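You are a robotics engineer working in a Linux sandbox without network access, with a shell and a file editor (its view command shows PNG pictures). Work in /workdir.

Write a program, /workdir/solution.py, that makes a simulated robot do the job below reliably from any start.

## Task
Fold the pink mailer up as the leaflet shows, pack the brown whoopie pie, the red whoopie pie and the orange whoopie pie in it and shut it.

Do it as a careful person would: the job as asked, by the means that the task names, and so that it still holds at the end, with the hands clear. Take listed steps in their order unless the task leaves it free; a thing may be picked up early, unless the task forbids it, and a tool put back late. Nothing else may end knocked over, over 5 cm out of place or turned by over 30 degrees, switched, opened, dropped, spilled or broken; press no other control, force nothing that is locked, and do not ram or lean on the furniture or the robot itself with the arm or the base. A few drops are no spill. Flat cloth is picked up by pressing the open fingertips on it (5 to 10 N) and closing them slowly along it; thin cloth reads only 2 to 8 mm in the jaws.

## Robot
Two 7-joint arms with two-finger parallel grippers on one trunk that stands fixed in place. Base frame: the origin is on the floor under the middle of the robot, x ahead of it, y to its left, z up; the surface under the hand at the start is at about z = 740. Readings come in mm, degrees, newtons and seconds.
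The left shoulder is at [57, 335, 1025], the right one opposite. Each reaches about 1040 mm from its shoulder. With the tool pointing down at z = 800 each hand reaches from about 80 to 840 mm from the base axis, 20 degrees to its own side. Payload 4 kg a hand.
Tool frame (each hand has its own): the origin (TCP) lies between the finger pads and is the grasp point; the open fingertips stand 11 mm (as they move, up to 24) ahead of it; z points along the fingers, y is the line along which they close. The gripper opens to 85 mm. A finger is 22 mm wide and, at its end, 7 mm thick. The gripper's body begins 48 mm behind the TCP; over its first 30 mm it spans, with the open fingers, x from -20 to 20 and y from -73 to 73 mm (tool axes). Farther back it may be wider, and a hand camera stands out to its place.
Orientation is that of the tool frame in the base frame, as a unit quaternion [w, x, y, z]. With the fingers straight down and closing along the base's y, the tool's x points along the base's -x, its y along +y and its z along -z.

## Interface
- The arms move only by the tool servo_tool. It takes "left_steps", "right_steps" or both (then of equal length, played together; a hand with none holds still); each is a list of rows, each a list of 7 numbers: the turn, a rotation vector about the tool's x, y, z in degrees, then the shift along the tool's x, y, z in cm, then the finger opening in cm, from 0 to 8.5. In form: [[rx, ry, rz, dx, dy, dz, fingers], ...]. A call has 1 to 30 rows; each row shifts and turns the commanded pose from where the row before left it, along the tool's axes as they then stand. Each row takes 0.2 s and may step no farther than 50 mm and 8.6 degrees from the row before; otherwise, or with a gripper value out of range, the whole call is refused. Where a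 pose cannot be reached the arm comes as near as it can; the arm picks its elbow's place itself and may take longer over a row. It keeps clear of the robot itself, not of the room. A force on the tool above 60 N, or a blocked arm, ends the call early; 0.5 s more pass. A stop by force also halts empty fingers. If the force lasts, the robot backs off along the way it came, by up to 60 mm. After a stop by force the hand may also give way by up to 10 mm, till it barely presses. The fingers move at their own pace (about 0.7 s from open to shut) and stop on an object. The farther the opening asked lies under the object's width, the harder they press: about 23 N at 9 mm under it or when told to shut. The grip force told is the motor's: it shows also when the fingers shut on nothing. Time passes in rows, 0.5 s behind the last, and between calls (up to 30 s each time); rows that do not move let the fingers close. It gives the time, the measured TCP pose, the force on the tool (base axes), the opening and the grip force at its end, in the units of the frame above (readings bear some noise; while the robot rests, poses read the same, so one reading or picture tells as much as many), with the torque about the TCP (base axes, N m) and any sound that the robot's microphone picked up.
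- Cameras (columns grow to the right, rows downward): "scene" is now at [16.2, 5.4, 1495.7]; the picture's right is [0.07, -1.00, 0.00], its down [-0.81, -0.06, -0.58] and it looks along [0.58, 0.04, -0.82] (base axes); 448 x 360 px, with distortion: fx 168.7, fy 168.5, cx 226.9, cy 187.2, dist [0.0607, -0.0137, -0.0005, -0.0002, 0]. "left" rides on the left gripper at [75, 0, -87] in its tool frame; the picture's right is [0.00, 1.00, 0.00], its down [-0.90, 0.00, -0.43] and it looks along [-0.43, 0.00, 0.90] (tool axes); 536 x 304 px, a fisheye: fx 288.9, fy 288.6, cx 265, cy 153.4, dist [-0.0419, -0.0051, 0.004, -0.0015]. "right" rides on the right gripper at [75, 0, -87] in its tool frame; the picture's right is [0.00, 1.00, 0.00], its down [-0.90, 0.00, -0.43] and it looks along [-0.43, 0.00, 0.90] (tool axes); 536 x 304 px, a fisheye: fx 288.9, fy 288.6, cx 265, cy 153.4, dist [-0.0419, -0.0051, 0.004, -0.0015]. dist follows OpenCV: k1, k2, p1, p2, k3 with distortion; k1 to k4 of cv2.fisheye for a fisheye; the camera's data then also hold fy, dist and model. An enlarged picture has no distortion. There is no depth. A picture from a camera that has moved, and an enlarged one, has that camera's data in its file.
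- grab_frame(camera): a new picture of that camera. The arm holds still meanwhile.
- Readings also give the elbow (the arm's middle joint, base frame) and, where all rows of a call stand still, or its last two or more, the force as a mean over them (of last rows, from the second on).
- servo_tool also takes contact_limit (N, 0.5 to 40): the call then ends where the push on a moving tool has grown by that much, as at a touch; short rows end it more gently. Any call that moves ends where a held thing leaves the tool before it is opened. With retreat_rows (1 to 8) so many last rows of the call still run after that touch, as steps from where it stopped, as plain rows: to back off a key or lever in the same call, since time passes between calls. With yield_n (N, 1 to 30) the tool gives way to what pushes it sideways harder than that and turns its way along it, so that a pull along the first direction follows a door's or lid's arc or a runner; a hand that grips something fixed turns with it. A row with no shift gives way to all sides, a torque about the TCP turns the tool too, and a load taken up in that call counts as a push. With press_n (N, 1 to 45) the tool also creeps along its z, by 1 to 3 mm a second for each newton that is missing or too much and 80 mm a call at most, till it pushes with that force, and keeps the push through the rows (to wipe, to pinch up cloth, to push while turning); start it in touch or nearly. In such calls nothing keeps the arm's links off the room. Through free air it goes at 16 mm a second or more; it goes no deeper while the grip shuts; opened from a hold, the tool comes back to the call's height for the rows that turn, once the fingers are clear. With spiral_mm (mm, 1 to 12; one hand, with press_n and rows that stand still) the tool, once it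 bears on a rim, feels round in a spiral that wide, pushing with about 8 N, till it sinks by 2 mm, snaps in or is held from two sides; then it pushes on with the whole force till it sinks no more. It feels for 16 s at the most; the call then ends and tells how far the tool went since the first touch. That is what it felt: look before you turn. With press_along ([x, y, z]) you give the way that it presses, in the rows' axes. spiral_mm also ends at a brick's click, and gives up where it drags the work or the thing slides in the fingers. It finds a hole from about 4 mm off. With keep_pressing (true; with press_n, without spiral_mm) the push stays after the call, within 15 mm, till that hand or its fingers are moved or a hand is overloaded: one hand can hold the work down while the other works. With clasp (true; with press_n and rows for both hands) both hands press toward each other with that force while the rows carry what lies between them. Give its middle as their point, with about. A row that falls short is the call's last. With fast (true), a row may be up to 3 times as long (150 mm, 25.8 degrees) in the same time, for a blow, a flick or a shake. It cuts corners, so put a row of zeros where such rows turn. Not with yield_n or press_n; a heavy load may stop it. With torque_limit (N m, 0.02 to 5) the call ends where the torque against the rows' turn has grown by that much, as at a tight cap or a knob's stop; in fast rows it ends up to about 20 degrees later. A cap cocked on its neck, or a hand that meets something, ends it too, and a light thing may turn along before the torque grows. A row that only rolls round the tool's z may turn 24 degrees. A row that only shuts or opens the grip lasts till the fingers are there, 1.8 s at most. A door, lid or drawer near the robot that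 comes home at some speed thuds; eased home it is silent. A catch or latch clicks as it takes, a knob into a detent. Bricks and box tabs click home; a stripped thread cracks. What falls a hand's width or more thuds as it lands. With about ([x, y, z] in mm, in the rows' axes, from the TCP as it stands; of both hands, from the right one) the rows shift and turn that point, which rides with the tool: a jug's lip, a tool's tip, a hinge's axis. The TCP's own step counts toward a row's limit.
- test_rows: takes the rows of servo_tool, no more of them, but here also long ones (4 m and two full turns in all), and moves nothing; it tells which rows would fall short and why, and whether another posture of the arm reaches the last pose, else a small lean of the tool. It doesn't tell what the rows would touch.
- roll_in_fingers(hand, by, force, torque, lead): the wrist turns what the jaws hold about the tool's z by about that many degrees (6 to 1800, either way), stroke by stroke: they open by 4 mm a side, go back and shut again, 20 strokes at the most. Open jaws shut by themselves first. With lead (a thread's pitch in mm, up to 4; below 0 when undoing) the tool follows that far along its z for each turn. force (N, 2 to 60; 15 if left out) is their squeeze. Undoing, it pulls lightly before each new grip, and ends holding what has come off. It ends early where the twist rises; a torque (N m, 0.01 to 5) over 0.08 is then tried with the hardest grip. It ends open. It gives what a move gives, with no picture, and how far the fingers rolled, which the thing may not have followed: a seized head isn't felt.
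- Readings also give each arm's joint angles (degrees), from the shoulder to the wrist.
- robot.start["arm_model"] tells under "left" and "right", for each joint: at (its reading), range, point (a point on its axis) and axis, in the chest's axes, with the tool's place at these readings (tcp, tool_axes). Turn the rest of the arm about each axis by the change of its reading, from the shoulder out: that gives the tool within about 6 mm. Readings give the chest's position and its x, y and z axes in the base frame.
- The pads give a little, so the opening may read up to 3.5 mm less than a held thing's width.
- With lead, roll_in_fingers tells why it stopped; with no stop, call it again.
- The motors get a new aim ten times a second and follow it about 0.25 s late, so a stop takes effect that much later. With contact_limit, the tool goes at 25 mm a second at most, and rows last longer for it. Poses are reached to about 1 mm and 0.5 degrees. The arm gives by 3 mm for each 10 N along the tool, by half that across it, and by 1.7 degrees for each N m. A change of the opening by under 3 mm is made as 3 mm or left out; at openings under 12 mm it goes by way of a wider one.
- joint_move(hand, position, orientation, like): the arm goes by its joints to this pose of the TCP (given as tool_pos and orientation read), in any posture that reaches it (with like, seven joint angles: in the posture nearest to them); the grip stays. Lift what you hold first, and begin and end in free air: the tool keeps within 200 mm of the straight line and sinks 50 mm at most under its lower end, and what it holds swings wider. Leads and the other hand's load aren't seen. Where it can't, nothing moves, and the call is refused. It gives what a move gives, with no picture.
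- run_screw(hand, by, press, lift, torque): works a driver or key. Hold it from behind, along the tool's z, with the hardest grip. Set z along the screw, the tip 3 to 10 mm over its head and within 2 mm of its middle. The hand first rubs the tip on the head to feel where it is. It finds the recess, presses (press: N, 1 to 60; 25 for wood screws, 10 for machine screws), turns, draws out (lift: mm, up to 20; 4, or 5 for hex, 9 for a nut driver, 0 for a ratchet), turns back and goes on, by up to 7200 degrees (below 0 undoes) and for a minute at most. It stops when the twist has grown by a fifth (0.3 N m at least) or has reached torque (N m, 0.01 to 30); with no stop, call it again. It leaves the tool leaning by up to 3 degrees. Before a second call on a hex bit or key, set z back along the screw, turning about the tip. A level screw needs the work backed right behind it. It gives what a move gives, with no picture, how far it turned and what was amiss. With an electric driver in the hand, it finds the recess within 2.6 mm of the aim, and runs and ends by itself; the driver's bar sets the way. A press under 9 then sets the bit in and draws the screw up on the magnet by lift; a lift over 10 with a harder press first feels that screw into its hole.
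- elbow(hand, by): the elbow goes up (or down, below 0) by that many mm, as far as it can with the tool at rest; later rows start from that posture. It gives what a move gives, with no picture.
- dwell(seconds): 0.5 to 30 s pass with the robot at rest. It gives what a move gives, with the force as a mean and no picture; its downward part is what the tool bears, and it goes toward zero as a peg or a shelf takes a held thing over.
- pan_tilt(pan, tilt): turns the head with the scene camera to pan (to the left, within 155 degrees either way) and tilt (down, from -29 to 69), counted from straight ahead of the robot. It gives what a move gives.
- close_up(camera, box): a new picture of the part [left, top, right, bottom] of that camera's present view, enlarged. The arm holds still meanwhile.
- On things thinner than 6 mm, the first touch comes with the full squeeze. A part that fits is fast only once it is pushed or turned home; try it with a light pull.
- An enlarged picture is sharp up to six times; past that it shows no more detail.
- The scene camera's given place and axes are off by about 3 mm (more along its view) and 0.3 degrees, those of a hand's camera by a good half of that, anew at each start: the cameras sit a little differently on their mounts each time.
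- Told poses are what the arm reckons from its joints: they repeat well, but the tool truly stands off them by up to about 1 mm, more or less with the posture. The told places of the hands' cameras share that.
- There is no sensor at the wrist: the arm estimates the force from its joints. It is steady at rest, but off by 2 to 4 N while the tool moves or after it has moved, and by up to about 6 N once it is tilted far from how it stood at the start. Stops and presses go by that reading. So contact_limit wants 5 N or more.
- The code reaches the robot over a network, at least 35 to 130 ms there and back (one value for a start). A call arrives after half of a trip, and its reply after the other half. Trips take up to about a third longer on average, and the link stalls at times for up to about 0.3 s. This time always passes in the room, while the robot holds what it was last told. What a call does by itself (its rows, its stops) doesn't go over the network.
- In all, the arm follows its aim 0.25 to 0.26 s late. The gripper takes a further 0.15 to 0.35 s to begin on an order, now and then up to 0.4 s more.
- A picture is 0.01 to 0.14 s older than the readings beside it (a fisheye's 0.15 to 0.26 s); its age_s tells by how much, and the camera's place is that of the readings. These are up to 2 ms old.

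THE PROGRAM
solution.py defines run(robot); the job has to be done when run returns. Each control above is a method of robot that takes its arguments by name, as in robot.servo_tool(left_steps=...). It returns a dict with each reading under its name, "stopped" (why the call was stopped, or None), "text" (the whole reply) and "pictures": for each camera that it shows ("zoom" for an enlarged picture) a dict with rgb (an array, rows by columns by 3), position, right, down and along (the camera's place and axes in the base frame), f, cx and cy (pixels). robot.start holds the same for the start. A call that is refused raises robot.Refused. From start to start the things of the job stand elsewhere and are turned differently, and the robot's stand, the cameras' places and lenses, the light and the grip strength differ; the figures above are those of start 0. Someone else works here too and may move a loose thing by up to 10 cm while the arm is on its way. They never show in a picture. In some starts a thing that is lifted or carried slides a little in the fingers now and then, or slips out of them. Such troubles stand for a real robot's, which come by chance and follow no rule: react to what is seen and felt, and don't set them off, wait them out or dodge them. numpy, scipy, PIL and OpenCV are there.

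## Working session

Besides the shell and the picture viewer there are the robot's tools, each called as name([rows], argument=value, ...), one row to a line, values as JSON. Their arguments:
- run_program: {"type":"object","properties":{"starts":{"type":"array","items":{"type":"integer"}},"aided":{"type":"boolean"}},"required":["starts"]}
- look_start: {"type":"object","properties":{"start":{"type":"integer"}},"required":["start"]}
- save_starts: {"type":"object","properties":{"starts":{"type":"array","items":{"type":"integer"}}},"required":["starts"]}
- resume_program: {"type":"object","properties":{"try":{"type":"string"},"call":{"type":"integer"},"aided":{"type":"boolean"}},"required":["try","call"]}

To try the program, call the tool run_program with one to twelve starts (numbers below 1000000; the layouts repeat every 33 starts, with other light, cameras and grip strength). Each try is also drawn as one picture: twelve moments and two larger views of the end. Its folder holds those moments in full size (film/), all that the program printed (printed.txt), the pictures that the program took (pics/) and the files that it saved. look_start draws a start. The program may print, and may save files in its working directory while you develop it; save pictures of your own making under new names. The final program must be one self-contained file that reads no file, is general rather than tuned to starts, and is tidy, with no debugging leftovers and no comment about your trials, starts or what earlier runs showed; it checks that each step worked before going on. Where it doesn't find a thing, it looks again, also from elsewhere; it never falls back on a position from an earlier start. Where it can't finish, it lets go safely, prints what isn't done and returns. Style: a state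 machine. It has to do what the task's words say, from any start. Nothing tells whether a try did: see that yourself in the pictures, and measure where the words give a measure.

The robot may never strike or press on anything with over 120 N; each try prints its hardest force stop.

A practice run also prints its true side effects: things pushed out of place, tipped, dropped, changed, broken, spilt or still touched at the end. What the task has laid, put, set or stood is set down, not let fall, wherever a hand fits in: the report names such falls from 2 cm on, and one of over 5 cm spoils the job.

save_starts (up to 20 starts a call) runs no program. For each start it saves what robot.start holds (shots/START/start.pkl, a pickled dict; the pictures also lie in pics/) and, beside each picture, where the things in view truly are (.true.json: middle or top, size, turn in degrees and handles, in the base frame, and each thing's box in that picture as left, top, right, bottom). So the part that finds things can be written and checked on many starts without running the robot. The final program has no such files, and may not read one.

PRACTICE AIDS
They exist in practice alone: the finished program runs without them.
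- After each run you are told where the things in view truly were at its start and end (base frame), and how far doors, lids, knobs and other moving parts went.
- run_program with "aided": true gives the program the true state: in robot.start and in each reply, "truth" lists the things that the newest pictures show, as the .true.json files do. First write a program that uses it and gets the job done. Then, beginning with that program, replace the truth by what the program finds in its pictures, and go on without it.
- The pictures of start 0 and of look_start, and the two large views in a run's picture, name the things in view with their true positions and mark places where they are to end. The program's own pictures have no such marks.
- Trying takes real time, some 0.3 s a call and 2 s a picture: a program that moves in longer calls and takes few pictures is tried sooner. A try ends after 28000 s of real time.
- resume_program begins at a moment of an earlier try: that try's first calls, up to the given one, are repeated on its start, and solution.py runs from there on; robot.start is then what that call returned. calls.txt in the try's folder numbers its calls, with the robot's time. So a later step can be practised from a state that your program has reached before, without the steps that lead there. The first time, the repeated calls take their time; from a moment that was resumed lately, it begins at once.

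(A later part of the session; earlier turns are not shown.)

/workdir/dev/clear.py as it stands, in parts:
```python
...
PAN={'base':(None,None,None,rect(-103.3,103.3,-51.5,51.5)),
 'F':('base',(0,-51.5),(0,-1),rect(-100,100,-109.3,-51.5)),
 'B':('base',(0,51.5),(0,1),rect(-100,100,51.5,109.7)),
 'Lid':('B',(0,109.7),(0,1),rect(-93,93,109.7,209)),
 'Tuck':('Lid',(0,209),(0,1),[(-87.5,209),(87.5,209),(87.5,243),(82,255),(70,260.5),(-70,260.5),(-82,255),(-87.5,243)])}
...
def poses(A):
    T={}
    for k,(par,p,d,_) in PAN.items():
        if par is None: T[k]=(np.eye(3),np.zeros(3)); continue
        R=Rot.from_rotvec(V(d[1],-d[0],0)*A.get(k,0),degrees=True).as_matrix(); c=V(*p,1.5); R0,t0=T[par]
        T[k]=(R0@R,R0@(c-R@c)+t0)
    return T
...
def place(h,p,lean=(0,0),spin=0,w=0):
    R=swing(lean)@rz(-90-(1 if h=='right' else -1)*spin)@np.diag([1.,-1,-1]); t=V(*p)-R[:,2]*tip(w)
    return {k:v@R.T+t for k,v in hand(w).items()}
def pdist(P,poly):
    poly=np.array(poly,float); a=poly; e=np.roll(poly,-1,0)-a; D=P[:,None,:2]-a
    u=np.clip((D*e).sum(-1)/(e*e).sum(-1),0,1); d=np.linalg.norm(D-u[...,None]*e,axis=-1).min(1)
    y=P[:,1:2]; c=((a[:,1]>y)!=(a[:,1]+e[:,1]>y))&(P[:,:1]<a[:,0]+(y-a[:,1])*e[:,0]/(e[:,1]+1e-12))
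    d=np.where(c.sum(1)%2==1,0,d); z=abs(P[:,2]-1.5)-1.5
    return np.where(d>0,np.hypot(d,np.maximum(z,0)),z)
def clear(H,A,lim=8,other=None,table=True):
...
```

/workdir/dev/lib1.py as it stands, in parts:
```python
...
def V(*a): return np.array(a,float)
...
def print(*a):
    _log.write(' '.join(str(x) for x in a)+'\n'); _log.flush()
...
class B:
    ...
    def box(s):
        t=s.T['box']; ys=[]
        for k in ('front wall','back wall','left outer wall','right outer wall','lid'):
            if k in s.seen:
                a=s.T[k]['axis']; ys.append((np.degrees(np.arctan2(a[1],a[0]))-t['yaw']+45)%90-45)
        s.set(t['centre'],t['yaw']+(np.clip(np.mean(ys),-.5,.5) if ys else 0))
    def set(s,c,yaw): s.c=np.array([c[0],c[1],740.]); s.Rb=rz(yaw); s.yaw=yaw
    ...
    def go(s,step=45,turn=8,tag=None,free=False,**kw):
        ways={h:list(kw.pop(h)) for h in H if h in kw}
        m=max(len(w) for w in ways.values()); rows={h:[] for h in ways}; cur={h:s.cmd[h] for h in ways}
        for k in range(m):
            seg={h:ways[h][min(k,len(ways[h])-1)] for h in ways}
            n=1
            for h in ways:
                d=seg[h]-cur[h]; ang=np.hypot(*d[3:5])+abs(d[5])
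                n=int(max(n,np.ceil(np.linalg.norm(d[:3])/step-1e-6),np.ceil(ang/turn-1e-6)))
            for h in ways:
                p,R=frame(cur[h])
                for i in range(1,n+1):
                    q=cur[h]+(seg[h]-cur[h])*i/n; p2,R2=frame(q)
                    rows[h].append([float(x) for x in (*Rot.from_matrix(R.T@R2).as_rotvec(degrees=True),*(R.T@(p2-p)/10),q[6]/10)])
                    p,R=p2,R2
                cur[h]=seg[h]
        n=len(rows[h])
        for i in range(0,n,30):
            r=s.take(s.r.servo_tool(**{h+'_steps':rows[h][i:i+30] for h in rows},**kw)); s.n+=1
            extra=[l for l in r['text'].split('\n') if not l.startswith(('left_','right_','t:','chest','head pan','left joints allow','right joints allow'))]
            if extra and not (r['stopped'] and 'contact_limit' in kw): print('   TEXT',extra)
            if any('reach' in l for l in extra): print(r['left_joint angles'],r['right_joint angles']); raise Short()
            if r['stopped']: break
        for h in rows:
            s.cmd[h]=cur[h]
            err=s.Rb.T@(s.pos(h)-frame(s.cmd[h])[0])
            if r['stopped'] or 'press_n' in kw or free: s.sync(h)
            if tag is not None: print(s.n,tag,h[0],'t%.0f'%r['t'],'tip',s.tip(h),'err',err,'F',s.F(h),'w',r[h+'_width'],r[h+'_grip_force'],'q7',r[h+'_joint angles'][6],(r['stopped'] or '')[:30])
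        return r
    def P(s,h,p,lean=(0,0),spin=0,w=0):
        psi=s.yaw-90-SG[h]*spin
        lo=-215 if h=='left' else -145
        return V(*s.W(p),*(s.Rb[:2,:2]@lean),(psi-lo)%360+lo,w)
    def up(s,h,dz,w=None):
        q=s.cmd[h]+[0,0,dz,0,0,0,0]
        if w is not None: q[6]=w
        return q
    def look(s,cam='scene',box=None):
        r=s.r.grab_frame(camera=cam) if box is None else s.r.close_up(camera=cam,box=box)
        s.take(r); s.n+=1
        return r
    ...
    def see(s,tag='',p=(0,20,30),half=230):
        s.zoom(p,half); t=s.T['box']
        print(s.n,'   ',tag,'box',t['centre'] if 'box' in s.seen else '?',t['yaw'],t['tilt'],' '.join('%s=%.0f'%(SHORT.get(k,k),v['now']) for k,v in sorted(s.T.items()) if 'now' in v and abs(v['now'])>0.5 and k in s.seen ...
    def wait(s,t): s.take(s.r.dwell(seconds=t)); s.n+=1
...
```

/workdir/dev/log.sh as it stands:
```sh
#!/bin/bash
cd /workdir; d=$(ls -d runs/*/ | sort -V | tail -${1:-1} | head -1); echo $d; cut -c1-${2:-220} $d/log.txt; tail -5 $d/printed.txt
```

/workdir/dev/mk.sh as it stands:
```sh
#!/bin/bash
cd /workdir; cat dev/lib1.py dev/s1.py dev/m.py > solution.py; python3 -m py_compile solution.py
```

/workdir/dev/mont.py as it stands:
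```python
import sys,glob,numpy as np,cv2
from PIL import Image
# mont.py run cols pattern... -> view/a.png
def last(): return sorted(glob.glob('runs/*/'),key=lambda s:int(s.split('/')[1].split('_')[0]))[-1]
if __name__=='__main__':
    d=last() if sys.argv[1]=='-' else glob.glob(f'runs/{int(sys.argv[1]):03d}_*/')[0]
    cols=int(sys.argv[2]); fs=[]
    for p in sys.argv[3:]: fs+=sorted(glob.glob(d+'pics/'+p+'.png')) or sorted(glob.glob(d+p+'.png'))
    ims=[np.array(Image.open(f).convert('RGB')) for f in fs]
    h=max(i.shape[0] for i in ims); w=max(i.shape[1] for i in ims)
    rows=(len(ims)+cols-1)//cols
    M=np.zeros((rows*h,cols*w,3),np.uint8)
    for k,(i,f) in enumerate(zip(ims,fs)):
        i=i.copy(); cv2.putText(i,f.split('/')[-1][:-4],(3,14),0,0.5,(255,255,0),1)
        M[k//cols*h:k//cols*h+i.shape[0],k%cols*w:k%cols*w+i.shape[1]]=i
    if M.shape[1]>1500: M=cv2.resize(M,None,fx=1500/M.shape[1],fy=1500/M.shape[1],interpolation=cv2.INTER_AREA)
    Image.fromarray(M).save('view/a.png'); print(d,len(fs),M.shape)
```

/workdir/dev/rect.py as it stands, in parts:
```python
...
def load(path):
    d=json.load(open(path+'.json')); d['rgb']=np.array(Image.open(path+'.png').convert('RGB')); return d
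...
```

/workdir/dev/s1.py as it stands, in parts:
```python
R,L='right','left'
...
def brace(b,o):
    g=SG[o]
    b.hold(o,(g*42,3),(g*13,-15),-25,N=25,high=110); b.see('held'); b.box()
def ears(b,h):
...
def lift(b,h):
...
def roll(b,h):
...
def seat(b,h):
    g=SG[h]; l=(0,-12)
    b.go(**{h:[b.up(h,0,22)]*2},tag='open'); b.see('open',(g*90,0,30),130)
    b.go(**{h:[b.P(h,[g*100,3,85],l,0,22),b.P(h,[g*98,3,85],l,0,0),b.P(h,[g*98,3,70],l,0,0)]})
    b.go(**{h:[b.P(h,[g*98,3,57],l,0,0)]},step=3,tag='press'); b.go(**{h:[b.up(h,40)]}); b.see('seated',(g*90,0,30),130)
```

View /workdir/view/a.png

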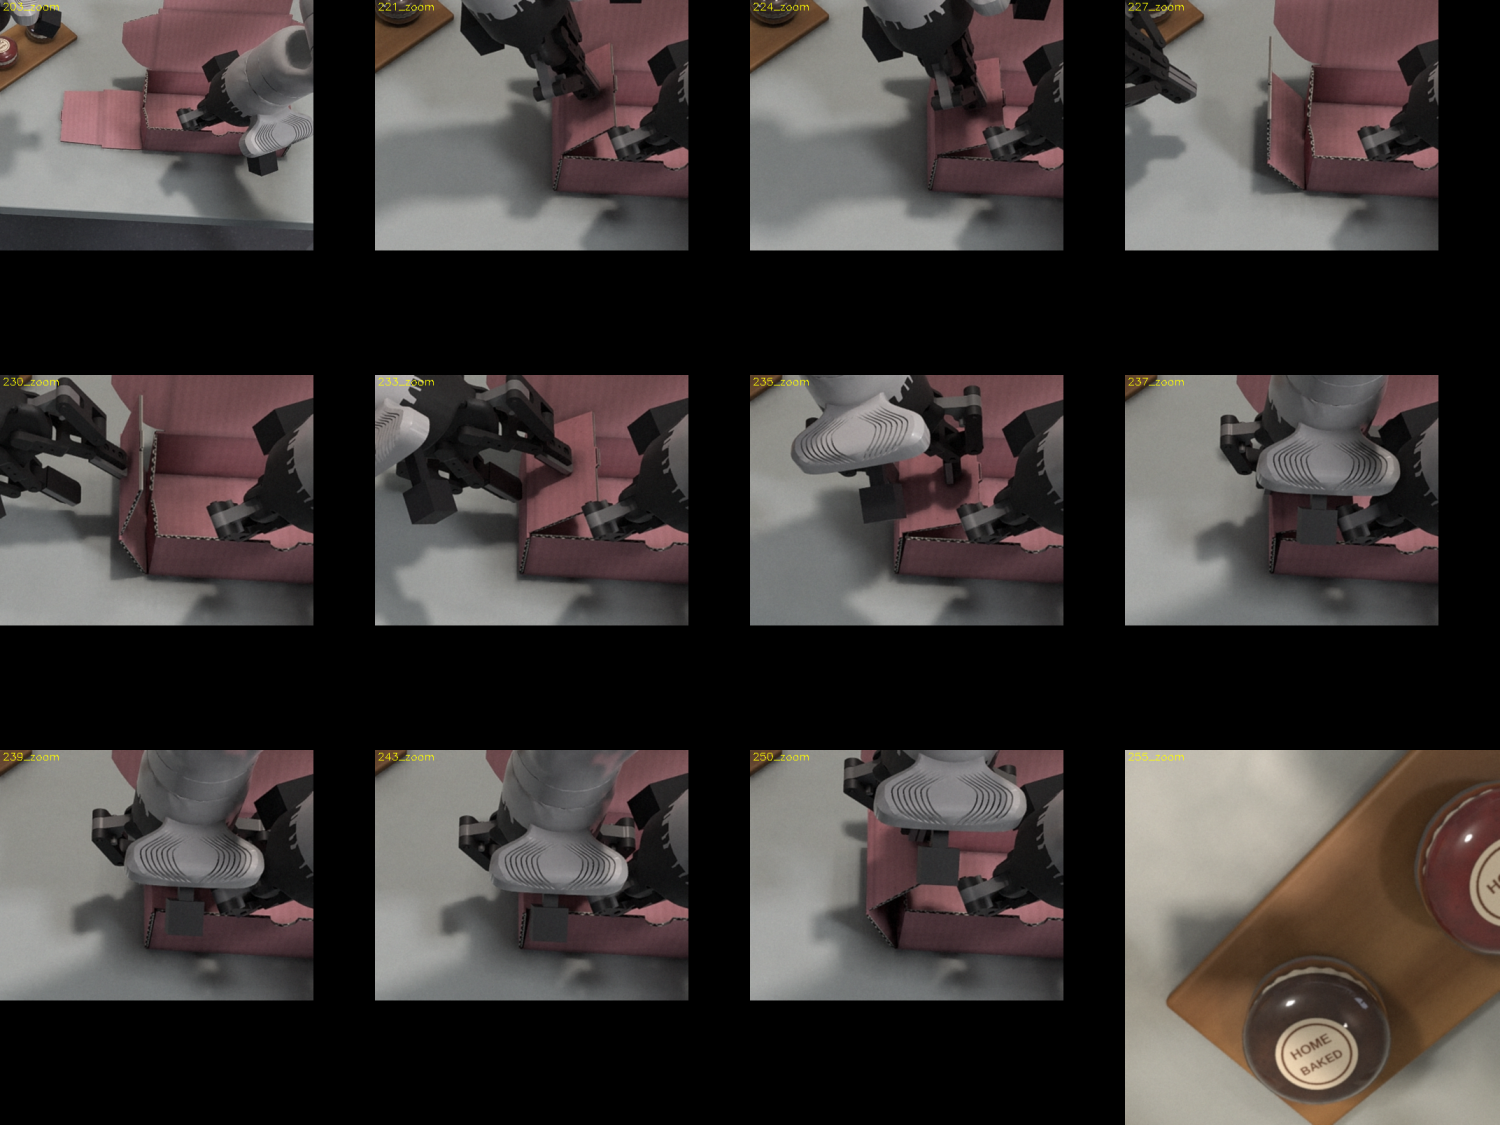

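```bash
cd /workdir; ls runs/042_start17/film; python3 dev/mont.py 42 2 '202_scene' '203_zoom' '230_zoom' '250_zoom'; dev/log.sh 2 260 | tail -12; cat runs/042_start17/printed.txt | head
```

```text
00_289s.png
01_305s.png
02_305s.png
03_309s.png
04_327s.png
05_344s.png
06_344s.png
07_364s.png
08_389s.png
09_396s.png
10_396s.png
11_399s.png
runs/042_start17/ 4 (720, 896, 3)
   TEXT ['heard: click']
4 press r t292 tip [98.2  3.2 64. ] err [0.2 0.1 1. ] F [ 0.6 -0.4  1.8] w 0.0 19.1 q7 106.3 
5      box [499.0, -179.0, 741.0] -90.0 0 B=87 F=88 Lbe=86 Lfe=85 Lo=1 Rbe=89 Rfe=89 Ri=99 Rw=1 Ro=90 Rt=81
6 press r t294 tip [97.9  3.1 63.5] err [-0.  -0.   2.5] F [ 1.1 -0.1  6.4] w 0.0 17.0 q7 106.1 
7      box [499.0, -180.0, 741.0] -90.0 0 B=88 F=89 Lbe=86 Lfe=85 Lo=1 Rbe=89 Rfe=89 Ri=99 Rw=1 Ro=90 Rt=81
8 press r t294 tip [98.   3.1 63.1] err [-0.  -0.   4.1] F [ 1.1 -0.5  8.3] w 0.0 16.9 q7 106.0 
9      box [499.0, -180.0, 741.0] -90.0 0 B=88 F=89 Lbe=86 Lfe=85 Lo=1 Rbe=90 Rfe=90 Ri=96 Rw=1 Ro=90 Rt=83
10 press r t296 tip [97.8  3.  62.6] err [-0.1 -0.1  5.6] F [-0.6 -1.5 12.5] w 0.0 16.8 q7 106.0 
11      box [499.0, -180.0, 741.0] -90.0 0 B=88 F=89 Lbe=86 Lfe=85 Lo=1 Rbe=89 Rfe=89 Ri=89 Rw=1 Ro=90 Rt=90
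12 press r t297 tip [97.3  3.  62.1] err [-0.7 -0.1  7.1] F [-0.5 -1.2 16. ] w 0.0 16.9 q7 105.8 
13      box [499.0, -180.0, 741.0] -90.0 0 B=88 F=89 Lbe=86 Lfe=85 Lo=1 Rbe=90 Rfe=90 Ri=85 Rw=1 Ro=90 Rt=94
15     off box [500.0, -180.0, 741.0] -90.0 0 B=88 F=89 Lbe=86 Lfe=85 Lo=1 Rbe=89 Rfe=89 Ri=85 Rw=1 Ro=90 Rt=94
```

View /workdir/runs/042_start17/film.png

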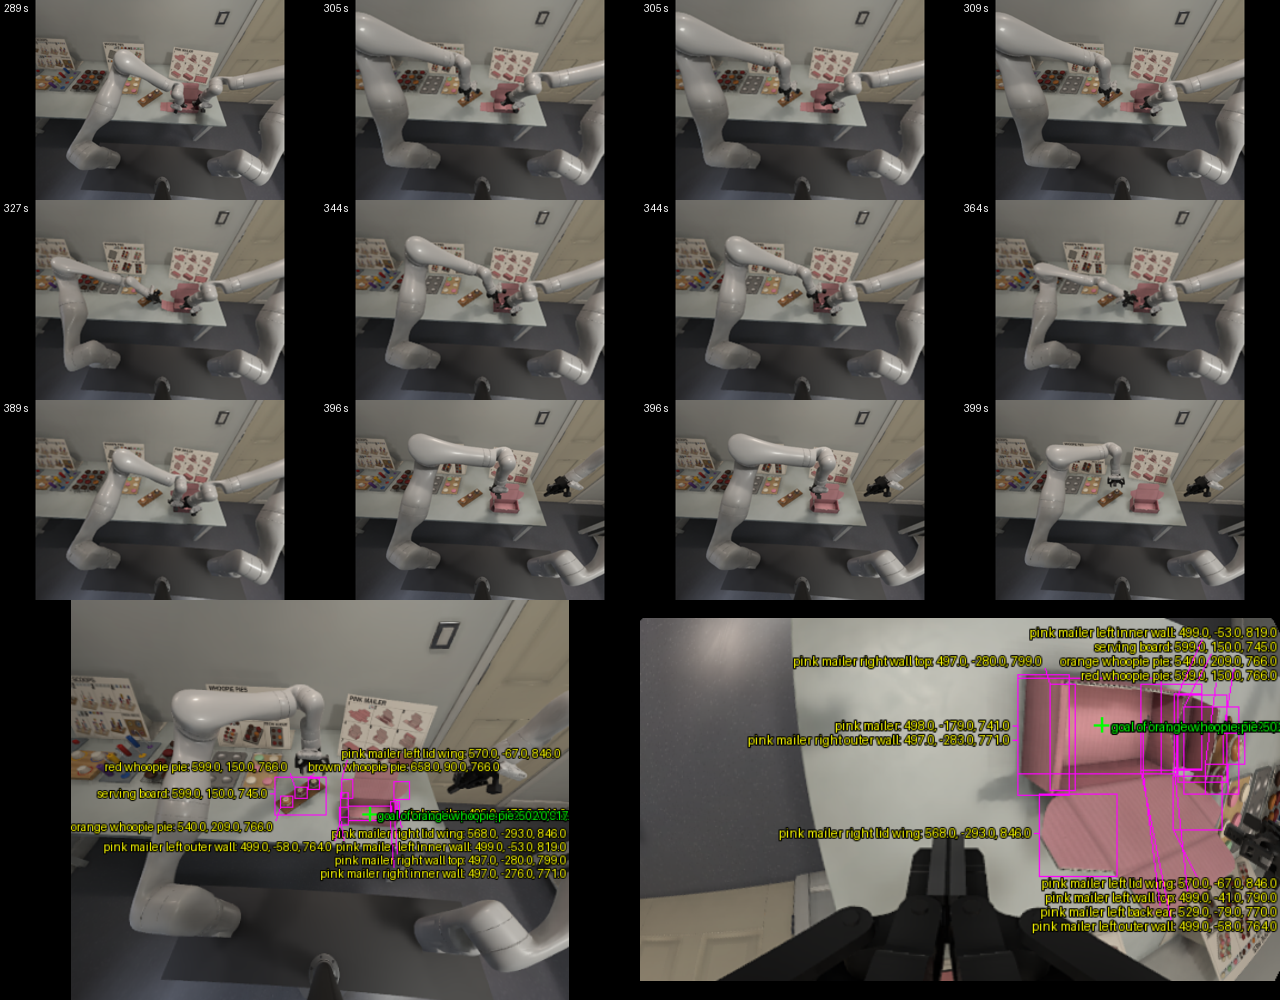

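```bash
cd /workdir; sed -i "s/'left joints allow','right joints allow'))/'left joints allow','right joints allow','stops so far'))/" dev/lib1.py
cat > dev/m.py <<'E'
def main(b):
    b.look(); b.box()
    b.go(left=[b.up(L,130),b.P(L,[-240,28,130],(0,0),90)],right=[b.P(R,[100,0,130],(13,-15),-25)],free=True)
    brace(b,R); lift(b,L); roll(b,L); seat(b,L)
    b.go(right=[b.up(R,130),b.P(R,[250,0,200],(20,0),0)],left=[b.up(L,80)],free=True)
    b.see('done')
E
dev/mk.sh; python3 - <<'E'
import sys; sys.path.insert(0,'/workdir/dev')
from clear import *
A=dict(F=89,B=88,Lid=-20,Ro=90,Rt=90,Ri=90,Rfe=90,Rbe=90,Lfe=88,Lbe=88)
for p,l,s in (((42,3,3),(13,-15),-25),((36,3,3),(13,-15),-25),((30,3,3),(13,-15),-25),((36,3,3),(13,-15),-35),((40,3,3),(8,-15),-35)):
    print(p,l,s,clear(place('right',p,l,s),A,8,place('left',(-84,3,46),(0,-12),0,42),False))
E
```

```text
(42, 3, 3) (13, -15) -25 base:pad+ -1.5,pad- -1.4 | Ro:coup- -0.7 | Rt:coup- -1.3 | Ri:coup- -1.5 | hands:coup+ 38
(36, 3, 3) (13, -15) -25 base:pad+ -1.5,pad- -1.4 | Ro:coup- 2.5 | Rt:coup- -1.2 | Ri:coup- -1.4 | hands:coup+ 34
(30, 3, 3) (13, -15) -25 base:pad+ -1.5,pad- -1.4 | Ro:coup- 6.4 | Rt:coup- 1.9 | Ri:coup- 2.4 | hands:coup+ 30
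(36, 3, 3) (13, -15) -35 base:pad+ -1.5,pad- -1.3 | F:coup+ 5.5 | Ro:coup- 6.5 | Rt:coup- 1.8 | Ri:coup- 1.6 | hands:side 40
(40, 3, 3) (8, -15) -35 base:pad+ -1.5,pad- -1.5 | F:coup+ 4.4 | Rt:coup- 5.7 | Ri:coup- 5.4 | hands:side 33
```

```bash
cd /workdir; cat >> dev/clear.py <<'E'
def mind(H,A,skip=('base',)):
    T=poses(A); P=np.concatenate(list(H.values())); best=(30,'')
    for k,(R,t) in T.items():
        if k in skip: continue
        Q=(P-t)@R; m=abs(Q[:,2])<25
        if m.any(): best=min(best,(float(pdist(Q[m][::2],PAN[k][3]).min()),k))
    return best
def handd(H,O): return float(cKDTree(np.concatenate(list(O.values()))[::3]).query(np.concatenate(list(H.values()))[::3])[0].min())
E
python3 - <<'E'
import sys; sys.path.insert(0,'/workdir/dev')
from clear import *
import itertools
A=dict(F=89,B=88,Lid=-10,Ro=90,Rt=90,Ri=90,Rfe=90,Rbe=90,Lfe=88,Lbe=88)
O=[place('left',(-84,3,46),(0,-12),0,42),place('left',(-66,0,74),(-25,0),90,0),place('left',(-66,0,17),(-50,0),90,0)]
res=[]
for x,y,lx,ly,s in itertools.product((20,30,40,50),(0,6,12),(5,13,20),(-10,-16),(-25,-40,-55,-70)):
    H=place('right',(x,y,3),(lx,ly),s); d=mind(H,A)
    if d[0]>4: res.append((round(d[0],1),d[1],round(min(handd(H,o) for o in O)),x,y,lx,ly,s))
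for r in sorted(res,key=lambda r:-min(r[0],r[2]/3))[:15]: print(r)
E
```

```text
(10.1, 'F', 30, 40, 6, 5, -10, -40)
(11.5, 'Ri', 29, 40, 12, 5, -10, -40)
(11.5, 'F', 28, 20, 6, 13, -10, -40)
(12.8, 'Lid', 26, 20, 12, 13, -10, -40)
(8.5, 'F', 26, 20, 0, 13, -16, -25)
(8.2, 'F', 33, 30, 12, 13, -16, -40)
(8.2, 'F', 24, 20, 12, 13, -16, -40)
(7.8, 'Ri', 37, 30, 6, 13, -10, -40)
(7.8, 'Ri', 34, 30, 12, 13, -10, -40)
(8.7, 'Rt', 22, 20, 6, 13, -16, -25)
(11.6, 'F', 21, 30, 6, 5, -16, -25)
(6.7, 'F', 26, 20, 0, 13, -10, -40)
(6.7, 'F', 34, 30, 0, 13, -10, -40)
(6.7, 'Lid', 21, 40, 12, 5, -10, -55)
(6.7, 'Lid', 29, 50, 12, 5, -10, -55)
```

```bash
cd /workdir; sed -i 's/b.hold(o,(g\*42,3),(g\*13,-15),-25,N=25,high=110)/b.hold(o,(g*28,7),(g*11,-11),-40,N=25,high=110)/' dev/s1.py
sed -i 's/(13,-15),-25)/(11,-11),-40)/' dev/m.py; dev/mk.sh
```

```text
(no output)
```

resume_program(try="041_start17", call=157, aided=true)

```text
start 17: the program ran to its end; ended at 402 s after 55 calls; force stops 0; side effects: none; picture: runs/043_start17/film.png
truly, at the start (base frame, mm): pink mailer middle [457.0, -144.0, 741.0], turned -88.0 degrees; brown whoopie pie middle [658.0, 90.0, 766.0], turned 121.0 degrees; pink mailer inside top [461.0, -144.0, 743.0], turned -88.0 degrees; red whoopie pie middle [599.0, 150.0, 766.0], turned 135.0 degrees; orange whoopie pie middle [540.0, 209.0, 766.0], turned 149.0 degrees; berry cream round middle [670.0, 328.0, 750.0], turned 90.0 degrees; pink mailer right outer wall middle [461.0, -277.0, 741.0], turned to -0.0 degrees (shut 90.0, open 0.0); pink mailer right back ear middle [539.0, -265.0, 741.0], turned to 0.0 degrees (shut 90.0, open 0.0); pink mailer right wall top middle [461.0, -309.0, 741.0], turned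 to -0.0 degrees (shut 90.0, open 0.0); serving board middle [599.0, 150.0, 745.0], turned 135.0 degrees; vanilla cream round middle [671.0, 412.0, 750.0], turned 90.0 degrees; pink mailer back wall middle [538.0, -142.0, 741.0], turned to -0.0 degrees (shut 90.0, open 0.0); pink mailer right inner wall middle [462.0, -341.0, 741.0], turned to -0.0 degrees (shut 90.0, open 0.0); pink mailer right front ear middle [381.0, -269.0, 741.0], turned to -0.0 degrees (shut 90.0, open 0.0); pink mailer right lid wing middle [620.0, -253.0, 741.0], turned to 0.0 degrees (shut 90.0, open 0.0); pink mailer front wall middle [377.0, -147.0, 741.0], turned to 0.0 degrees (shut 90.0, open 0.0)
truly, at the end (base frame, mm): pink mailer middle [499.0, -179.0, 741.0], turned -89.0 degrees; brown whoopie pie middle [658.0, 90.0, 766.0], turned 121.0 degrees; pink mailer inside top [503.0, -179.0, 743.0], turned -89.0 degrees; red whoopie pie middle [599.0, 150.0, 766.0], turned 135.0 degrees; orange whoopie pie middle [540.0, 209.0, 766.0], turned 149.0 degrees; pink mailer left lid wing middle [567.0, -65.0, 846.0], turned to 0.7 degrees (shut 90.0, open 0.0); pink mailer left wall top middle [497.0, -79.0, 800.0], turned to 87.3 degrees (shut 90.0, open 0.0); pink mailer tuck flap middle [596.0, -177.0, 917.0], turned to 0.9 degrees (shut 90.0, open 0.0); pink mailer lid middle [570.0, -178.0, 846.0], turned to -20.2 degrees (shut 90.0, open 0.0); pink mailer left inner wall middle [497.0, -83.0, 772.0], turned to 91.9 degrees (shut 90.0, open 0.0); pink mailer left outer wall middle [497.0, -76.0, 771.0], turned to 89.5 degrees (shut 90.0, open 0.0); pink mailer left front ear middle [468.0, -80.0, 769.0], turned to 89.4 degrees (shut 90.0, open 0.0); pink mailer left back ear middle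 [526.0, -79.0, 769.0], turned to 89.4 degrees (shut 90.0, open 0.0); pink mailer right lid wing middle [572.0, -291.0, 847.0], turned to 1.0 degrees (shut 90.0, open 0.0); pink mailer back wall middle [551.0, -178.0, 771.0], turned to 89.1 degrees (shut 90.0, open 0.0); pink mailer front wall middle [447.0, -181.0, 770.0], turned to 89.2 degrees (shut 90.0, open 0.0)
truly, parts that move: pink mailer right outer wall turns from 90 (shut) to 0 (open) degrees: -0 at the start, -0 to 89.5 on the way, 89.5 at the end; pink mailer right back ear turns from 90 (shut) to 0 (open) degrees: 0 at the start, 0 to 0 on the way, 0 at the end; pink mailer right wall top turns from 90 (shut) to 0 (open) degrees: -0 at the start, -0 to 94.4 on the way, 94.3 at the end; pink mailer back wall turns from 90 (shut) to 0 (open) degrees: -0 at the start, -0 to 89.1 on the way, 89.1 at the end; pink mailer right inner wall turns from 90 (shut) to 0 (open) degrees: -0 at the start, -0 to 85 on the way, 85 at the end; pink mailer right front ear turns from 90 (shut) to 0 (open) degrees: -0 at the start, -0 to 89.4 on the way, 89.4 at the end; pink mailer right lid wing turns from 90 (shut) to 0 (open) degrees: 0 at the start, 0 to 1.1 on the way, 1 at the end; pink mailer front wall turns from 90 (shut) to 0 (open) degrees: 0 at the start, 0 to 89.2 on the way, 89.2 at the end
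```

```bash
cd /workdir; dev/log.sh 1 200
```

```text
runs/043_start17/
7 hold r t318 tip [28.4  7.6  5.1] err [-0.2  0.1 -0.5] F [ 0.8 -5.2 25.5] w 0.0 17.0 q7 -135.7 
9     held box [499.0, -178.0, 741.0] -90.0 0 B=88 F=89 Lbe=86 Lfe=85 Lw=1 Lid=-20 Rfe=89 Ri=85 Rw=1 Ro=90 Rt=94
13 pre l t324 tip [-234.8   28.4    0.3] err [-3.9  0.4  0.6] F [-4.4 -1.2  4.7] w 0.0 17.2 q7 37.1 
17 pre l t330 tip [-235.    28.7    0.2] err [-4.1  0.7  0.5] F [-5.7 -1.3  4.7] w 0.0 16.9 q7 37.2 
18 lift l t335 tip [-210.6   27.    30.2] err [-0.6  0.8 -1.3] F [-0.2  0.1 -0.1] w 0.0 16.6 q7 67.3 
19     22 box [499.0, -178.0, 741.0] -90.0 0 B=89 F=89 Lbe=86 Li=8 Lo=15 Lt=9 Lid=-20 Rfe=89 Ri=85 Ro=90 Rt=94
20 lift l t339 tip [-150.1   -0.1   45.2] err [ 0.1 -0.1 -0.8] F [ 1.8 -1.2  0.8] w 0.0 21.5 q7 61.3 
21     55 box [499.0, -180.0, 741.0] -89.0 0 B=89 F=89 Lbe=87 Lfe=86 Li=-3 Lo=53 Lt=-1 Rfe=89 Ri=85 Ro=90 Rt=94
22 lift l t341 tip [-113.1    0.9   39.6] err [-0.4  0.8 -0.3] F [-1.1  1.   1.5] w 0.0 16.6 q7 59.1 
23     90 box [499.0, -180.0, 741.0] -89.0 0 B=89 F=89 Lbe=89 Lfe=89 Li=-4 Lo=87 Lt=-3 Rfe=89 Ri=85 Ro=90 Rt=94
25 over l t351 tip [-80.2   0.8  92. ] err [-0.7  0.8 -0.3] F [-2.2  0.2  3. ] w 0.0 16.8 q7 44.6 
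26     45 box [499.0, -180.0, 741.0] -89.0 0 B=89 F=89 Lbe=90 Li=15 Lw=1 Lo=90 Lt=27 Rfe=89 Ri=85 Ro=90 Rt=94
27 over l t353 tip [-65.4   0.9  72.5] err [0.6 0.8 0.5] F [0.1 0.6 6.4] w 0.0 16.6 q7 40.3 
28     85 box [499.0, -180.0, 741.0] -89.0 0 B=89 F=89 Lbe=90 Lfe=90 Li=14 Lo=90 Lt=64 Rfe=89 Ri=85 Ro=90 Rt=94
31     rest box [499.0, -180.0, 741.0] -89.0 0 B=89 F=89 Li=2 Lo=51 Lt=37 Lid=-20 Rfe=89 Ri=85 Rw=1 Ro=90 Rt=94
33 in l t369 tip [-144.8    2.7   55.1] err [-0.2 -0.2 -1.4] F [-0.3  0.2  1.4] w 48.3 0.1 q7 123.1 
34     in box [499.0, -180.0, 741.0] -89.0 0 B=89 F=89 Lbe=87 Lfe=87 Li=2 Lo=62 Lt=37 Rfe=89 Ri=85 Ro=90 Rt=94
35 up l t373 tip [-90.2   3.3  64.9] err [-0.8  0.3 -0.6] F [-0.7 -1.1  1.8] w 48.3 0.3 q7 117.8 
36     up box [500.0, -180.0, 741.0] -89.0 0 B=89 F=89 Lbe=90 Lfe=90 Li=4 Lw=1 Lo=90 Lt=47 Ri=85 Ro=90 Rt=94
37 turn l t375 tip [-84.3   2.4  54.1] err [-0.3 -0.6 -0.4] F [0.8 0.1 3.6] w 45.5 0.8 q7 98.5 
38     turn box [500.0, -180.0, 741.0] -89.0 0 B=89 F=89 Lbe=90 Lfe=90 Li=10 Lo=90 Lt=80 Rfe=89 Ri=85 Ro=90 Rt=94
39 turn l t377 tip [-84.1   2.6  46.2] err [-0.3 -0.5  0.1] F [ 0.9 -0.5  4.8] w 42.8 0.4 q7 94.7 
40     flat box [500.0, -180.0, 741.0] -89.0 0 B=89 F=89 Lbe=90 Lfe=90 Li=16 Lo=90 Lt=99 Rfe=89 Ri=85 Ro=90 Rt=94
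41 down l t380 tip [-88.9   2.4  21.5] err [-0.5 -0.6 -0.6] F [ 2.5 -0.6  4.2] w 33.6 0.9 q7 93.8 
42     down box [500.0, -180.0, 741.0] -89.0 0 B=89 F=89 Lbe=90 Lfe=90 Li=52 Lo=90 Lt=99 Rfe=89 Ri=85 Ro=90 Rt=94
43 close l t381 tip [-94.6   2.3  20.1] err [ 1.5 -0.8 -0. ] F [ 7.4 -1.   1.5] w 18.9 9.8 q7 92.4 
44     close box [500.0, -180.0, 741.0] -89.0 0 B=89 F=89 Lbe=89 Lfe=89 Li=89 Lo=89 Lt=80 Rfe=89 Ri=85 Ro=90 Rt=94
45 shut l t384 tip [-98.8   2.4  20.6] err [ 1.2 -0.8  0.8] F [ 5.8 -1.8  2.3] w 9.7 26.8 q7 91.7 
46     shut box [500.0, -179.0, 741.0] -89.0 0 B=89 F=89 Lbe=90 Lfe=90 Li=107 Lo=90 Lt=73 Rfe=89 Ri=85 Ro=90 Rt=94
47 open l t386 tip [-98.9   2.   21.1] err [ 1.1 -1.1  1.1] F [ 1.6 -1.   0.5] w 22.3 0.1 q7 91.2 
48     open box [500.0, -179.0, 741.0] -89.0 0 B=89 F=89 Lbe=90 Lfe=90 Li=102 Lo=90 Lt=77 Rfe=89 Ri=85 Ro=90 Rt=94
   TEXT ['heard: click']
50 press l t390 tip [-96.9   3.3  63.4] err [1.1 0.2 6.4] F [-0.3 -2.5 13.4] w 0.0 16.8 q7 95.8 
52     seated box [500.0, -179.0, 741.0] -89.0 0 B=89 F=89 Lfe=89 Li=92 Lw=1 Lo=90 Lt=87 Rfe=89 Ri=85 Ro=90 Rt=94
55     done box [499.0, -179.0, 741.0] -89.0 0 B=89 F=89 Lbe=89 Lfe=89 Li=92 Lw=1 Lo=90 Lt=87 Lid=-20 Rw=1 Tuck=1
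```

```bash
cd /workdir; tail -2 runs/043_start17/calls.txt; python3 - <<'E'
import sys; sys.path.insert(0,'/workdir/dev')
from clear import *
A=dict(F=89,B=89,Lid=-20,Ro=90,Rt=90,Ri=90,Rfe=90,Rbe=90,Lfe=88,Lbe=88,Lo=90,Lt=90,Li=90)
for X in (-57,0,57):
  for s in (45,60,75,90,-45,-60):
    print(X,s,clear(place('left',(X,2,22),(0,0),s,58),A,8,None,False))
E
python3 - <<'E'
import json,glob
S=set()
for f in glob.glob('/workdir/shots/*/pics/*scene.true.json'):
    for t in json.load(open(f)):
        if 'whoopie pie' in t['name']: S.add((t['name'],tuple(t['size'])))
print(S)
E
```

```text
211 401.4 s servo_tool
212 401.6 s close_up
-57 45 F:coup+ 7.1,foll+ 5.0 | B:coup- 4.4,foll- 3.6,knuck- 6.1 | Lid:coup- 2.8,foll- -0.9,knuck- 5.7 | Lo:coup+ 4.4,foll+ 2.4,knuck+ 3.8 | Lt:coup+ 2.9,foll+ -0.6,knuck+ 0.2,pad+ 4.6 | Li:coup+ 4.4,foll+ 0.5,knuck+ 0.4,pad+ 3.1 | Lfe:coup+ 6.1,foll+ 4.7,pad+ 7.5
-57 60 F:coup+ 4.5,foll+ 3.3,knuck+ 7.3 | B:coup- 4.1,foll- 2.2,knuck- 4.3 | Lid:coup- -1.5,foll- -1.5,knuck- 3.0 | Lo:foll+ 5.7,knuck+ 7.5 | Lt:coup+ 4.2,foll+ 2.2,knuck+ 2.8 | Li:coup+ 4.6,foll+ 2.9,knuck+ 2.9 | Lfe:foll+ 6.0
-57 75 F:coup+ 4.6,foll+ 3.0,knuck+ 7.6 | B:coup- 4.7,foll- 1.6,knuck- 4.5,pad- 5.9 | Lid:coup- -1.5,foll- -1.5,knuck- 3.4,pad- 6.7
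-57 90 F:coup+ 5.1,foll+ 3.3 | B:coup- 5.3,foll- 2.2,knuck- 7.0,pad- 6.4 | Lid:coup- -1.4,foll- -1.4,knuck- 6.7,pad- 7.2
-57 -45 F:coup- 7.1,foll- 5.0 | B:coup+ 4.4,foll+ 3.6,knuck+ 6.1 | Lid:coup+ 2.8,foll+ -0.9,knuck+ 5.7 | Lo:coup+ 4.4,foll+ 2.4,knuck+ 3.8 | Lt:coup+ 2.9,foll+ -0.6,knuck+ 0.2,pad+ 4.6 | Li:coup+ 4.4,foll+ 0.5,knuck+ 0.4,pad+ 3.1 | Lbe:coup+ 6.2,foll+ 4.1,pad+ 7.4 | Lw:coup+ 2.8,foll+ 1.2
-57 -60 F:coup- 4.5,foll- 3.3,knuck- 7.3 | B:coup+ 4.1,foll+ 2.2,knuck+ 4.3 | Lid:coup+ -1.5,foll+ -1.5,knuck+ 3.0 | Lo:foll+ 5.7,knuck+ 7.5 | Lt:coup+ 4.2,foll+ 2.2,knuck+ 2.8 | Li:coup+ 4.6,foll+ 2.9,knuck+ 2.9 | Lbe:foll+ 6.0,knuck+ 6.9 | Lw:coup+ 2.0,foll+ 1.9
0 45 F:coup+ 7.1,foll+ 5.0 | B:coup- 4.4,foll- 3.6,knuck- 6.1 | Lid:coup- 2.8,foll- -0.9,knuck- 5.7
0 60 F:coup+ 4.5,foll+ 3.3,knuck+ 7.3 | B:coup- 4.1,foll- 2.2,knuck- 4.3 | Lid:coup- -1.5,foll- -1.5,knuck- 3.0
0 75 F:coup+ 4.6,foll+ 3.0,knuck+ 7.6 | B:coup- 4.7,foll- 1.6,knuck- 4.5,pad- 5.9 | Lid:coup- -1.5,foll- -1.5,knuck- 3.4,pad- 6.7
0 90 F:coup+ 5.1,foll+ 3.3 | B:coup- 5.3,foll- 2.2,knuck- 7.0,pad- 6.4 | Lid:coup- -1.4,foll- -1.4,knuck- 6.7,pad- 7.2
0 -45 F:coup- 7.1,foll- 5.0 | B:coup+ 4.4,foll+ 3.6,knuck+ 6.1 | Lid:coup+ 2.8,foll+ -0.9,knuck+ 5.7
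0 -60 F:coup- 4.5,foll- 3.3,knuck- 7.3 | B:coup+ 4.1,foll+ 2.2,knuck+ 4.3 | Lid:coup+ -1.5,foll+ -1.5,knuck+ 3.0
57 45 F:coup+ 7.1,foll+ 5.0 | B:coup- 4.4,foll- 3.6,knuck- 6.1 | Lid:coup- 2.8,foll- -0.9,knuck- 5.7 | Ro:coup- 4.4,foll- 2.4,knuck- 3.8 | Rt:coup- 2.9,foll- -0.6,knuck- 0.2,pad- 4.6 | Ri:coup- 4.4,foll- 0.5,knuck- 0.4,pad- 3.1 | Rbe:coup- 6.2,foll- 4.1,pad- 6.5 | Rw:coup- 2.8,foll- 1.2
57 60 F:coup+ 4.5,foll+ 3.3,knuck+ 7.3 | B:coup- 4.1,foll- 2.2,knuck- 4.3 | Lid:coup- -1.5,foll- -1.5,knuck- 3.0 | Ro:foll- 5.7,knuck- 7.5 | Rt:coup- 4.2,foll- 2.2,knuck- 2.8 | Ri:coup- 4.6,foll- 2.9,knuck- 2.9 | Rbe:foll- 5.9,knuck- 6.5 | Rw:coup- 2.0,foll- 1.9
57 75 F:coup+ 4.6,foll+ 3.0,knuck+ 7.6 | B:coup- 4.7,foll- 1.6,knuck- 4.5,pad- 5.9 | Lid:coup- -1.5,foll- -1.5,knuck- 3.4,pad- 6.7 | Rw:foll- 6.6
57 90 F:coup+ 5.1,foll+ 3.3 | B:coup- 5.3,foll- 2.2,knuck- 7.0,pad- 6.4 | Lid:coup- -1.4,foll- -1.4,knuck- 6.7,pad- 7.2
57 -45 F:coup- 7.1,foll- 5.0 | B:coup+ 4.4,foll+ 3.6,knuck+ 6.1 | Lid:coup+ 2.8,foll+ -0.9,knuck+ 5.7 | Ro:coup- 4.4,foll- 2.4,knuck- 3.8 | Rt:coup- 2.9,foll- -0.6,knuck- 0.2,pad- 4.6 | Ri:coup- 4.4,foll- 0.5,knuck- 0.4,pad- 3.1 | Rfe:coup- 6.1,foll- 4.7,pad- 6.5
57 -60 F:coup- 4.5,foll- 3.3,knuck- 7.3 | B:coup+ 4.1,foll+ 2.2,knuck+ 4.3 | Lid:coup+ -1.5,foll+ -1.5,knuck+ 3.0 | Ro:foll- 5.7,knuck- 7.5 | Rt:coup- 4.2,foll- 2.2,knuck- 2.8 | Ri:coup- 4.6,foll- 2.9,knuck- 2.9 | Rfe:coup- 8.0,foll- 5.9,knuck- 8.0Traceback (most recent call last):
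  File "<stdin>", line 5, in <module>
TypeError: string indices must be integers, not 'str'
```

```bash
cd /workdir; cat > dev/m.py <<'E'
def main(b):
    b.look(); b.box()
    c=V(*b.T['orange whoopie pie']['centre']); p=b.L(c); print(b.T['orange whoopie pie'])
    b.go(left=[b.P(L,p+[0,-25,150],(0,0),0,85),b.P(L,p+[0,-25,110],(0,-55),0,85)],free=True)
    b.go(left=[b.P(L,p+[0,-45,30],(0,-55),0,85)]); b.look('left'); b.look('left',[180,60,350,230])
    b.go(left=[b.P(L,p+[0,-25,110],(0,-55),0,85),b.P(L,p+[0,0,60],(0,0),0,71)],free=True)
    z=p[2]-16+19
    b.go(left=[b.P(L,[p[0],p[1],z],(0,0),0,71)],step=10,tag='down')
    for w in (62,59,56,53,50,47,44):
        r=b.go(left=[b.P(L,[p[0],p[1],z],(0,0),0,w)]*4,tag='w%d'%w); b.look('left')
        if r['left_grip_force']>3.5: break
    b.go(left=[b.up(L,15)],step=5,tag='up'); b.look('left'); print(b.T['orange whoopie pie'])
    b.wait(3); b.look('left'); print(b.T['orange whoopie pie'])
    b.go(left=[b.up(L,-15)],step=5,tag='dn');b.go(left=[b.up(L,0,65)]*4,tag='open'); b.go(left=[b.up(L,60)])
    b.look('left'); print(b.T['orange whoopie pie'])
E
dev/mk.sh; python3 - <<'E'
import json,glob
S=set()
for f in glob.glob('/workdir/shots/*/pics/*scene.true.json'):
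    j=json.load(open(f))
    for t in (j if isinstance(j,list) else j['things']):
        if 'whoopie pie' in t['name']: S.add((t['name'],tuple(t['size'])))
print(S)
E
```

```text
{('orange whoopie pie', (53.0, 53.0, 33.0)), ('brown whoopie pie', (53.0, 53.0, 33.0)), ('red whoopie pie', (53.0, 53.0, 33.0))}
```

resume_program(try="043_start17", call=212, aided=true)

```text
start 17: the program ran to its end; ended at 408 s after 3 calls; force stops 0; side effects: none; picture: runs/044_start17/film.png
truly, at the start (base frame, mm): pink mailer middle [457.0, -144.0, 741.0], turned -88.0 degrees; brown whoopie pie middle [658.0, 90.0, 766.0], turned 121.0 degrees; pink mailer inside top [461.0, -144.0, 743.0], turned -88.0 degrees; red whoopie pie middle [599.0, 150.0, 766.0], turned 135.0 degrees; orange whoopie pie middle [540.0, 209.0, 766.0], turned 149.0 degrees; berry cream round middle [670.0, 328.0, 750.0], turned 90.0 degrees; pink mailer right outer wall middle [461.0, -277.0, 741.0], turned to -0.0 degrees (shut 90.0, open 0.0); pink mailer right back ear middle [539.0, -265.0, 741.0], turned to 0.0 degrees (shut 90.0, open 0.0); pink mailer right wall top middle [461.0, -309.0, 741.0], turned to -0.0 degrees (shut 90.0, open 0.0); serving board middle [599.0, 150.0, 745.0], turned 135.0 degrees; vanilla cream round middle [671.0, 412.0, 750.0], turned 90.0 degrees; pink mailer back wall middle [538.0, -142.0, 741.0], turned to -0.0 degrees (shut 90.0, open 0.0); pink mailer right inner wall middle [462.0, -341.0, 741.0], turned to -0.0 degrees (shut 90.0, open 0.0); pink mailer right front ear middle [381.0, -269.0, 741.0], turned to -0.0 degrees (shut 90.0, open 0.0); pink mailer right lid wing middle [620.0, -253.0, 741.0], turned to 0.0 degrees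 (shut 90.0, open 0.0); pink mailer front wall middle [377.0, -147.0, 741.0], turned to 0.0 degrees (shut 90.0, open 0.0)
truly, at the end (base frame, mm): pink mailer middle [499.0, -179.0, 741.0], turned -89.0 degrees; brown whoopie pie middle [658.0, 90.0, 766.0], turned 121.0 degrees; pink mailer inside top [503.0, -179.0, 743.0], turned -89.0 degrees; red whoopie pie middle [599.0, 150.0, 766.0], turned 135.0 degrees; orange whoopie pie middle [540.0, 209.0, 766.0], turned 149.0 degrees; serving board middle [599.0, 150.0, 745.0], turned 135.0 degrees; pink mailer right lid wing middle [572.0, -291.0, 847.0], turned to 1.0 degrees (shut 90.0, open 0.0); pink mailer right wall top middle [502.0, -280.0, 799.0], turned to 94.3 degrees (shut 90.0, open 0.0); pink mailer right outer wall middle [502.0, -283.0, 771.0], turned to 89.5 degrees (shut 90.0, open 0.0); pink mailer right inner wall middle [501.0, -276.0, 771.0], turned to 85.0 degrees (shut 90.0, open 0.0); berry cream round middle [670.0, 328.0, 750.0], turned 90.0 degrees; pink mailer tuck flap middle [596.0, -177.0, 917.0], turned to 0.9 degrees (shut 90.0, open 0.0); pink mailer left lid wing middle [567.0, -65.0, 846.0], turned to 0.7 degrees (shut 90.0, open 0.0); pink mailer lid middle [570.0, -178.0, 846.0], turned to -20.2 degrees (shut 90.0, open 0.0); vanilla cream round middle [671.0, 412.0, 750.0], turned 90.0 degrees; pink mailer left wall top middle [497.0, -79.0, 800.0], turned to 87.3 degrees (shut 90.0, open 0.0)
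truly, parts that move: pink mailer right outer wall turns from 90 (shut) to 0 (open) degrees: -0 at the start, -0 to 89.5 on the way, 89.5 at the end; pink mailer right back ear turns from 90 (shut) to 0 (open) degrees: 0 at the start, 0 to 0 on the way, 0 at the end; pink mailer right wall top turns from 90 (shut) to 0 (open) degrees: -0 at the start, -0 to 94.4 on the way, 94.3 at the end; pink mailer back wall turns from 90 (shut) to 0 (open) degrees: -0 at the start, -0 to 89.1 on the way, 89.1 at the end; pink mailer right inner wall turns from 90 (shut) to 0 (open) degrees: -0 at the start, -0 to 85 on the way, 85 at the end; pink mailer right front ear turns from 90 (shut) to 0 (open) degrees: -0 at the start, -0 to 89.4 on the way, 89.4 at the end; pink mailer right lid wing turns from 90 (shut) to 0 (open) degrees: 0 at the start, 0 to 1.1 on the way, 1 at the end; pink mailer front wall turns from 90 (shut) to 0 (open) degrees: 0 at the start, 0 to 89.2 on the way, 89.2 at the end
```

```bash
cd /workdir; dev/log.sh 1 200; python3 dev/mont.py - 3 '*zoom' '*left' 
```

```text
runs/044_start17/
{'name': 'orange whoopie pie', 'centre': [540.0, 209.0, 766.0], 'size': [53.0, 53.0, 33.0], 'yaw': 149.0, 'tilt': 0, 'foot_top_z': [750.0, 783.0]}
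   TEXT ['left hand out of reach, approached as far as the arm can: row 1 (row 1: joint 4 at its end (1 is at the shoulder); short by 42.0 mm and 0.0 degrees)']
[-13.2, 76.9, -85.6, 145.0, 127.5, 113.7, 52.1] [-63.3, 67.9, -98.0, 86.6, 50.5, 89.7, 151.9]
ABORT
runs/044_start17/ 1 (358, 1344, 3)
```

```bash
cd /workdir; sed -i "s/orange whoopie/brown whoopie/g; s/(0,-55)/(30,-45)/g; s/p+\[0,-45,30\]/p+[25,-40,30]/" dev/m.py; sed -i 's/(30,-45),0,85/(30,-45),-33,85/g' dev/m.py; dev/mk.sh
```

```text
(no output)
```

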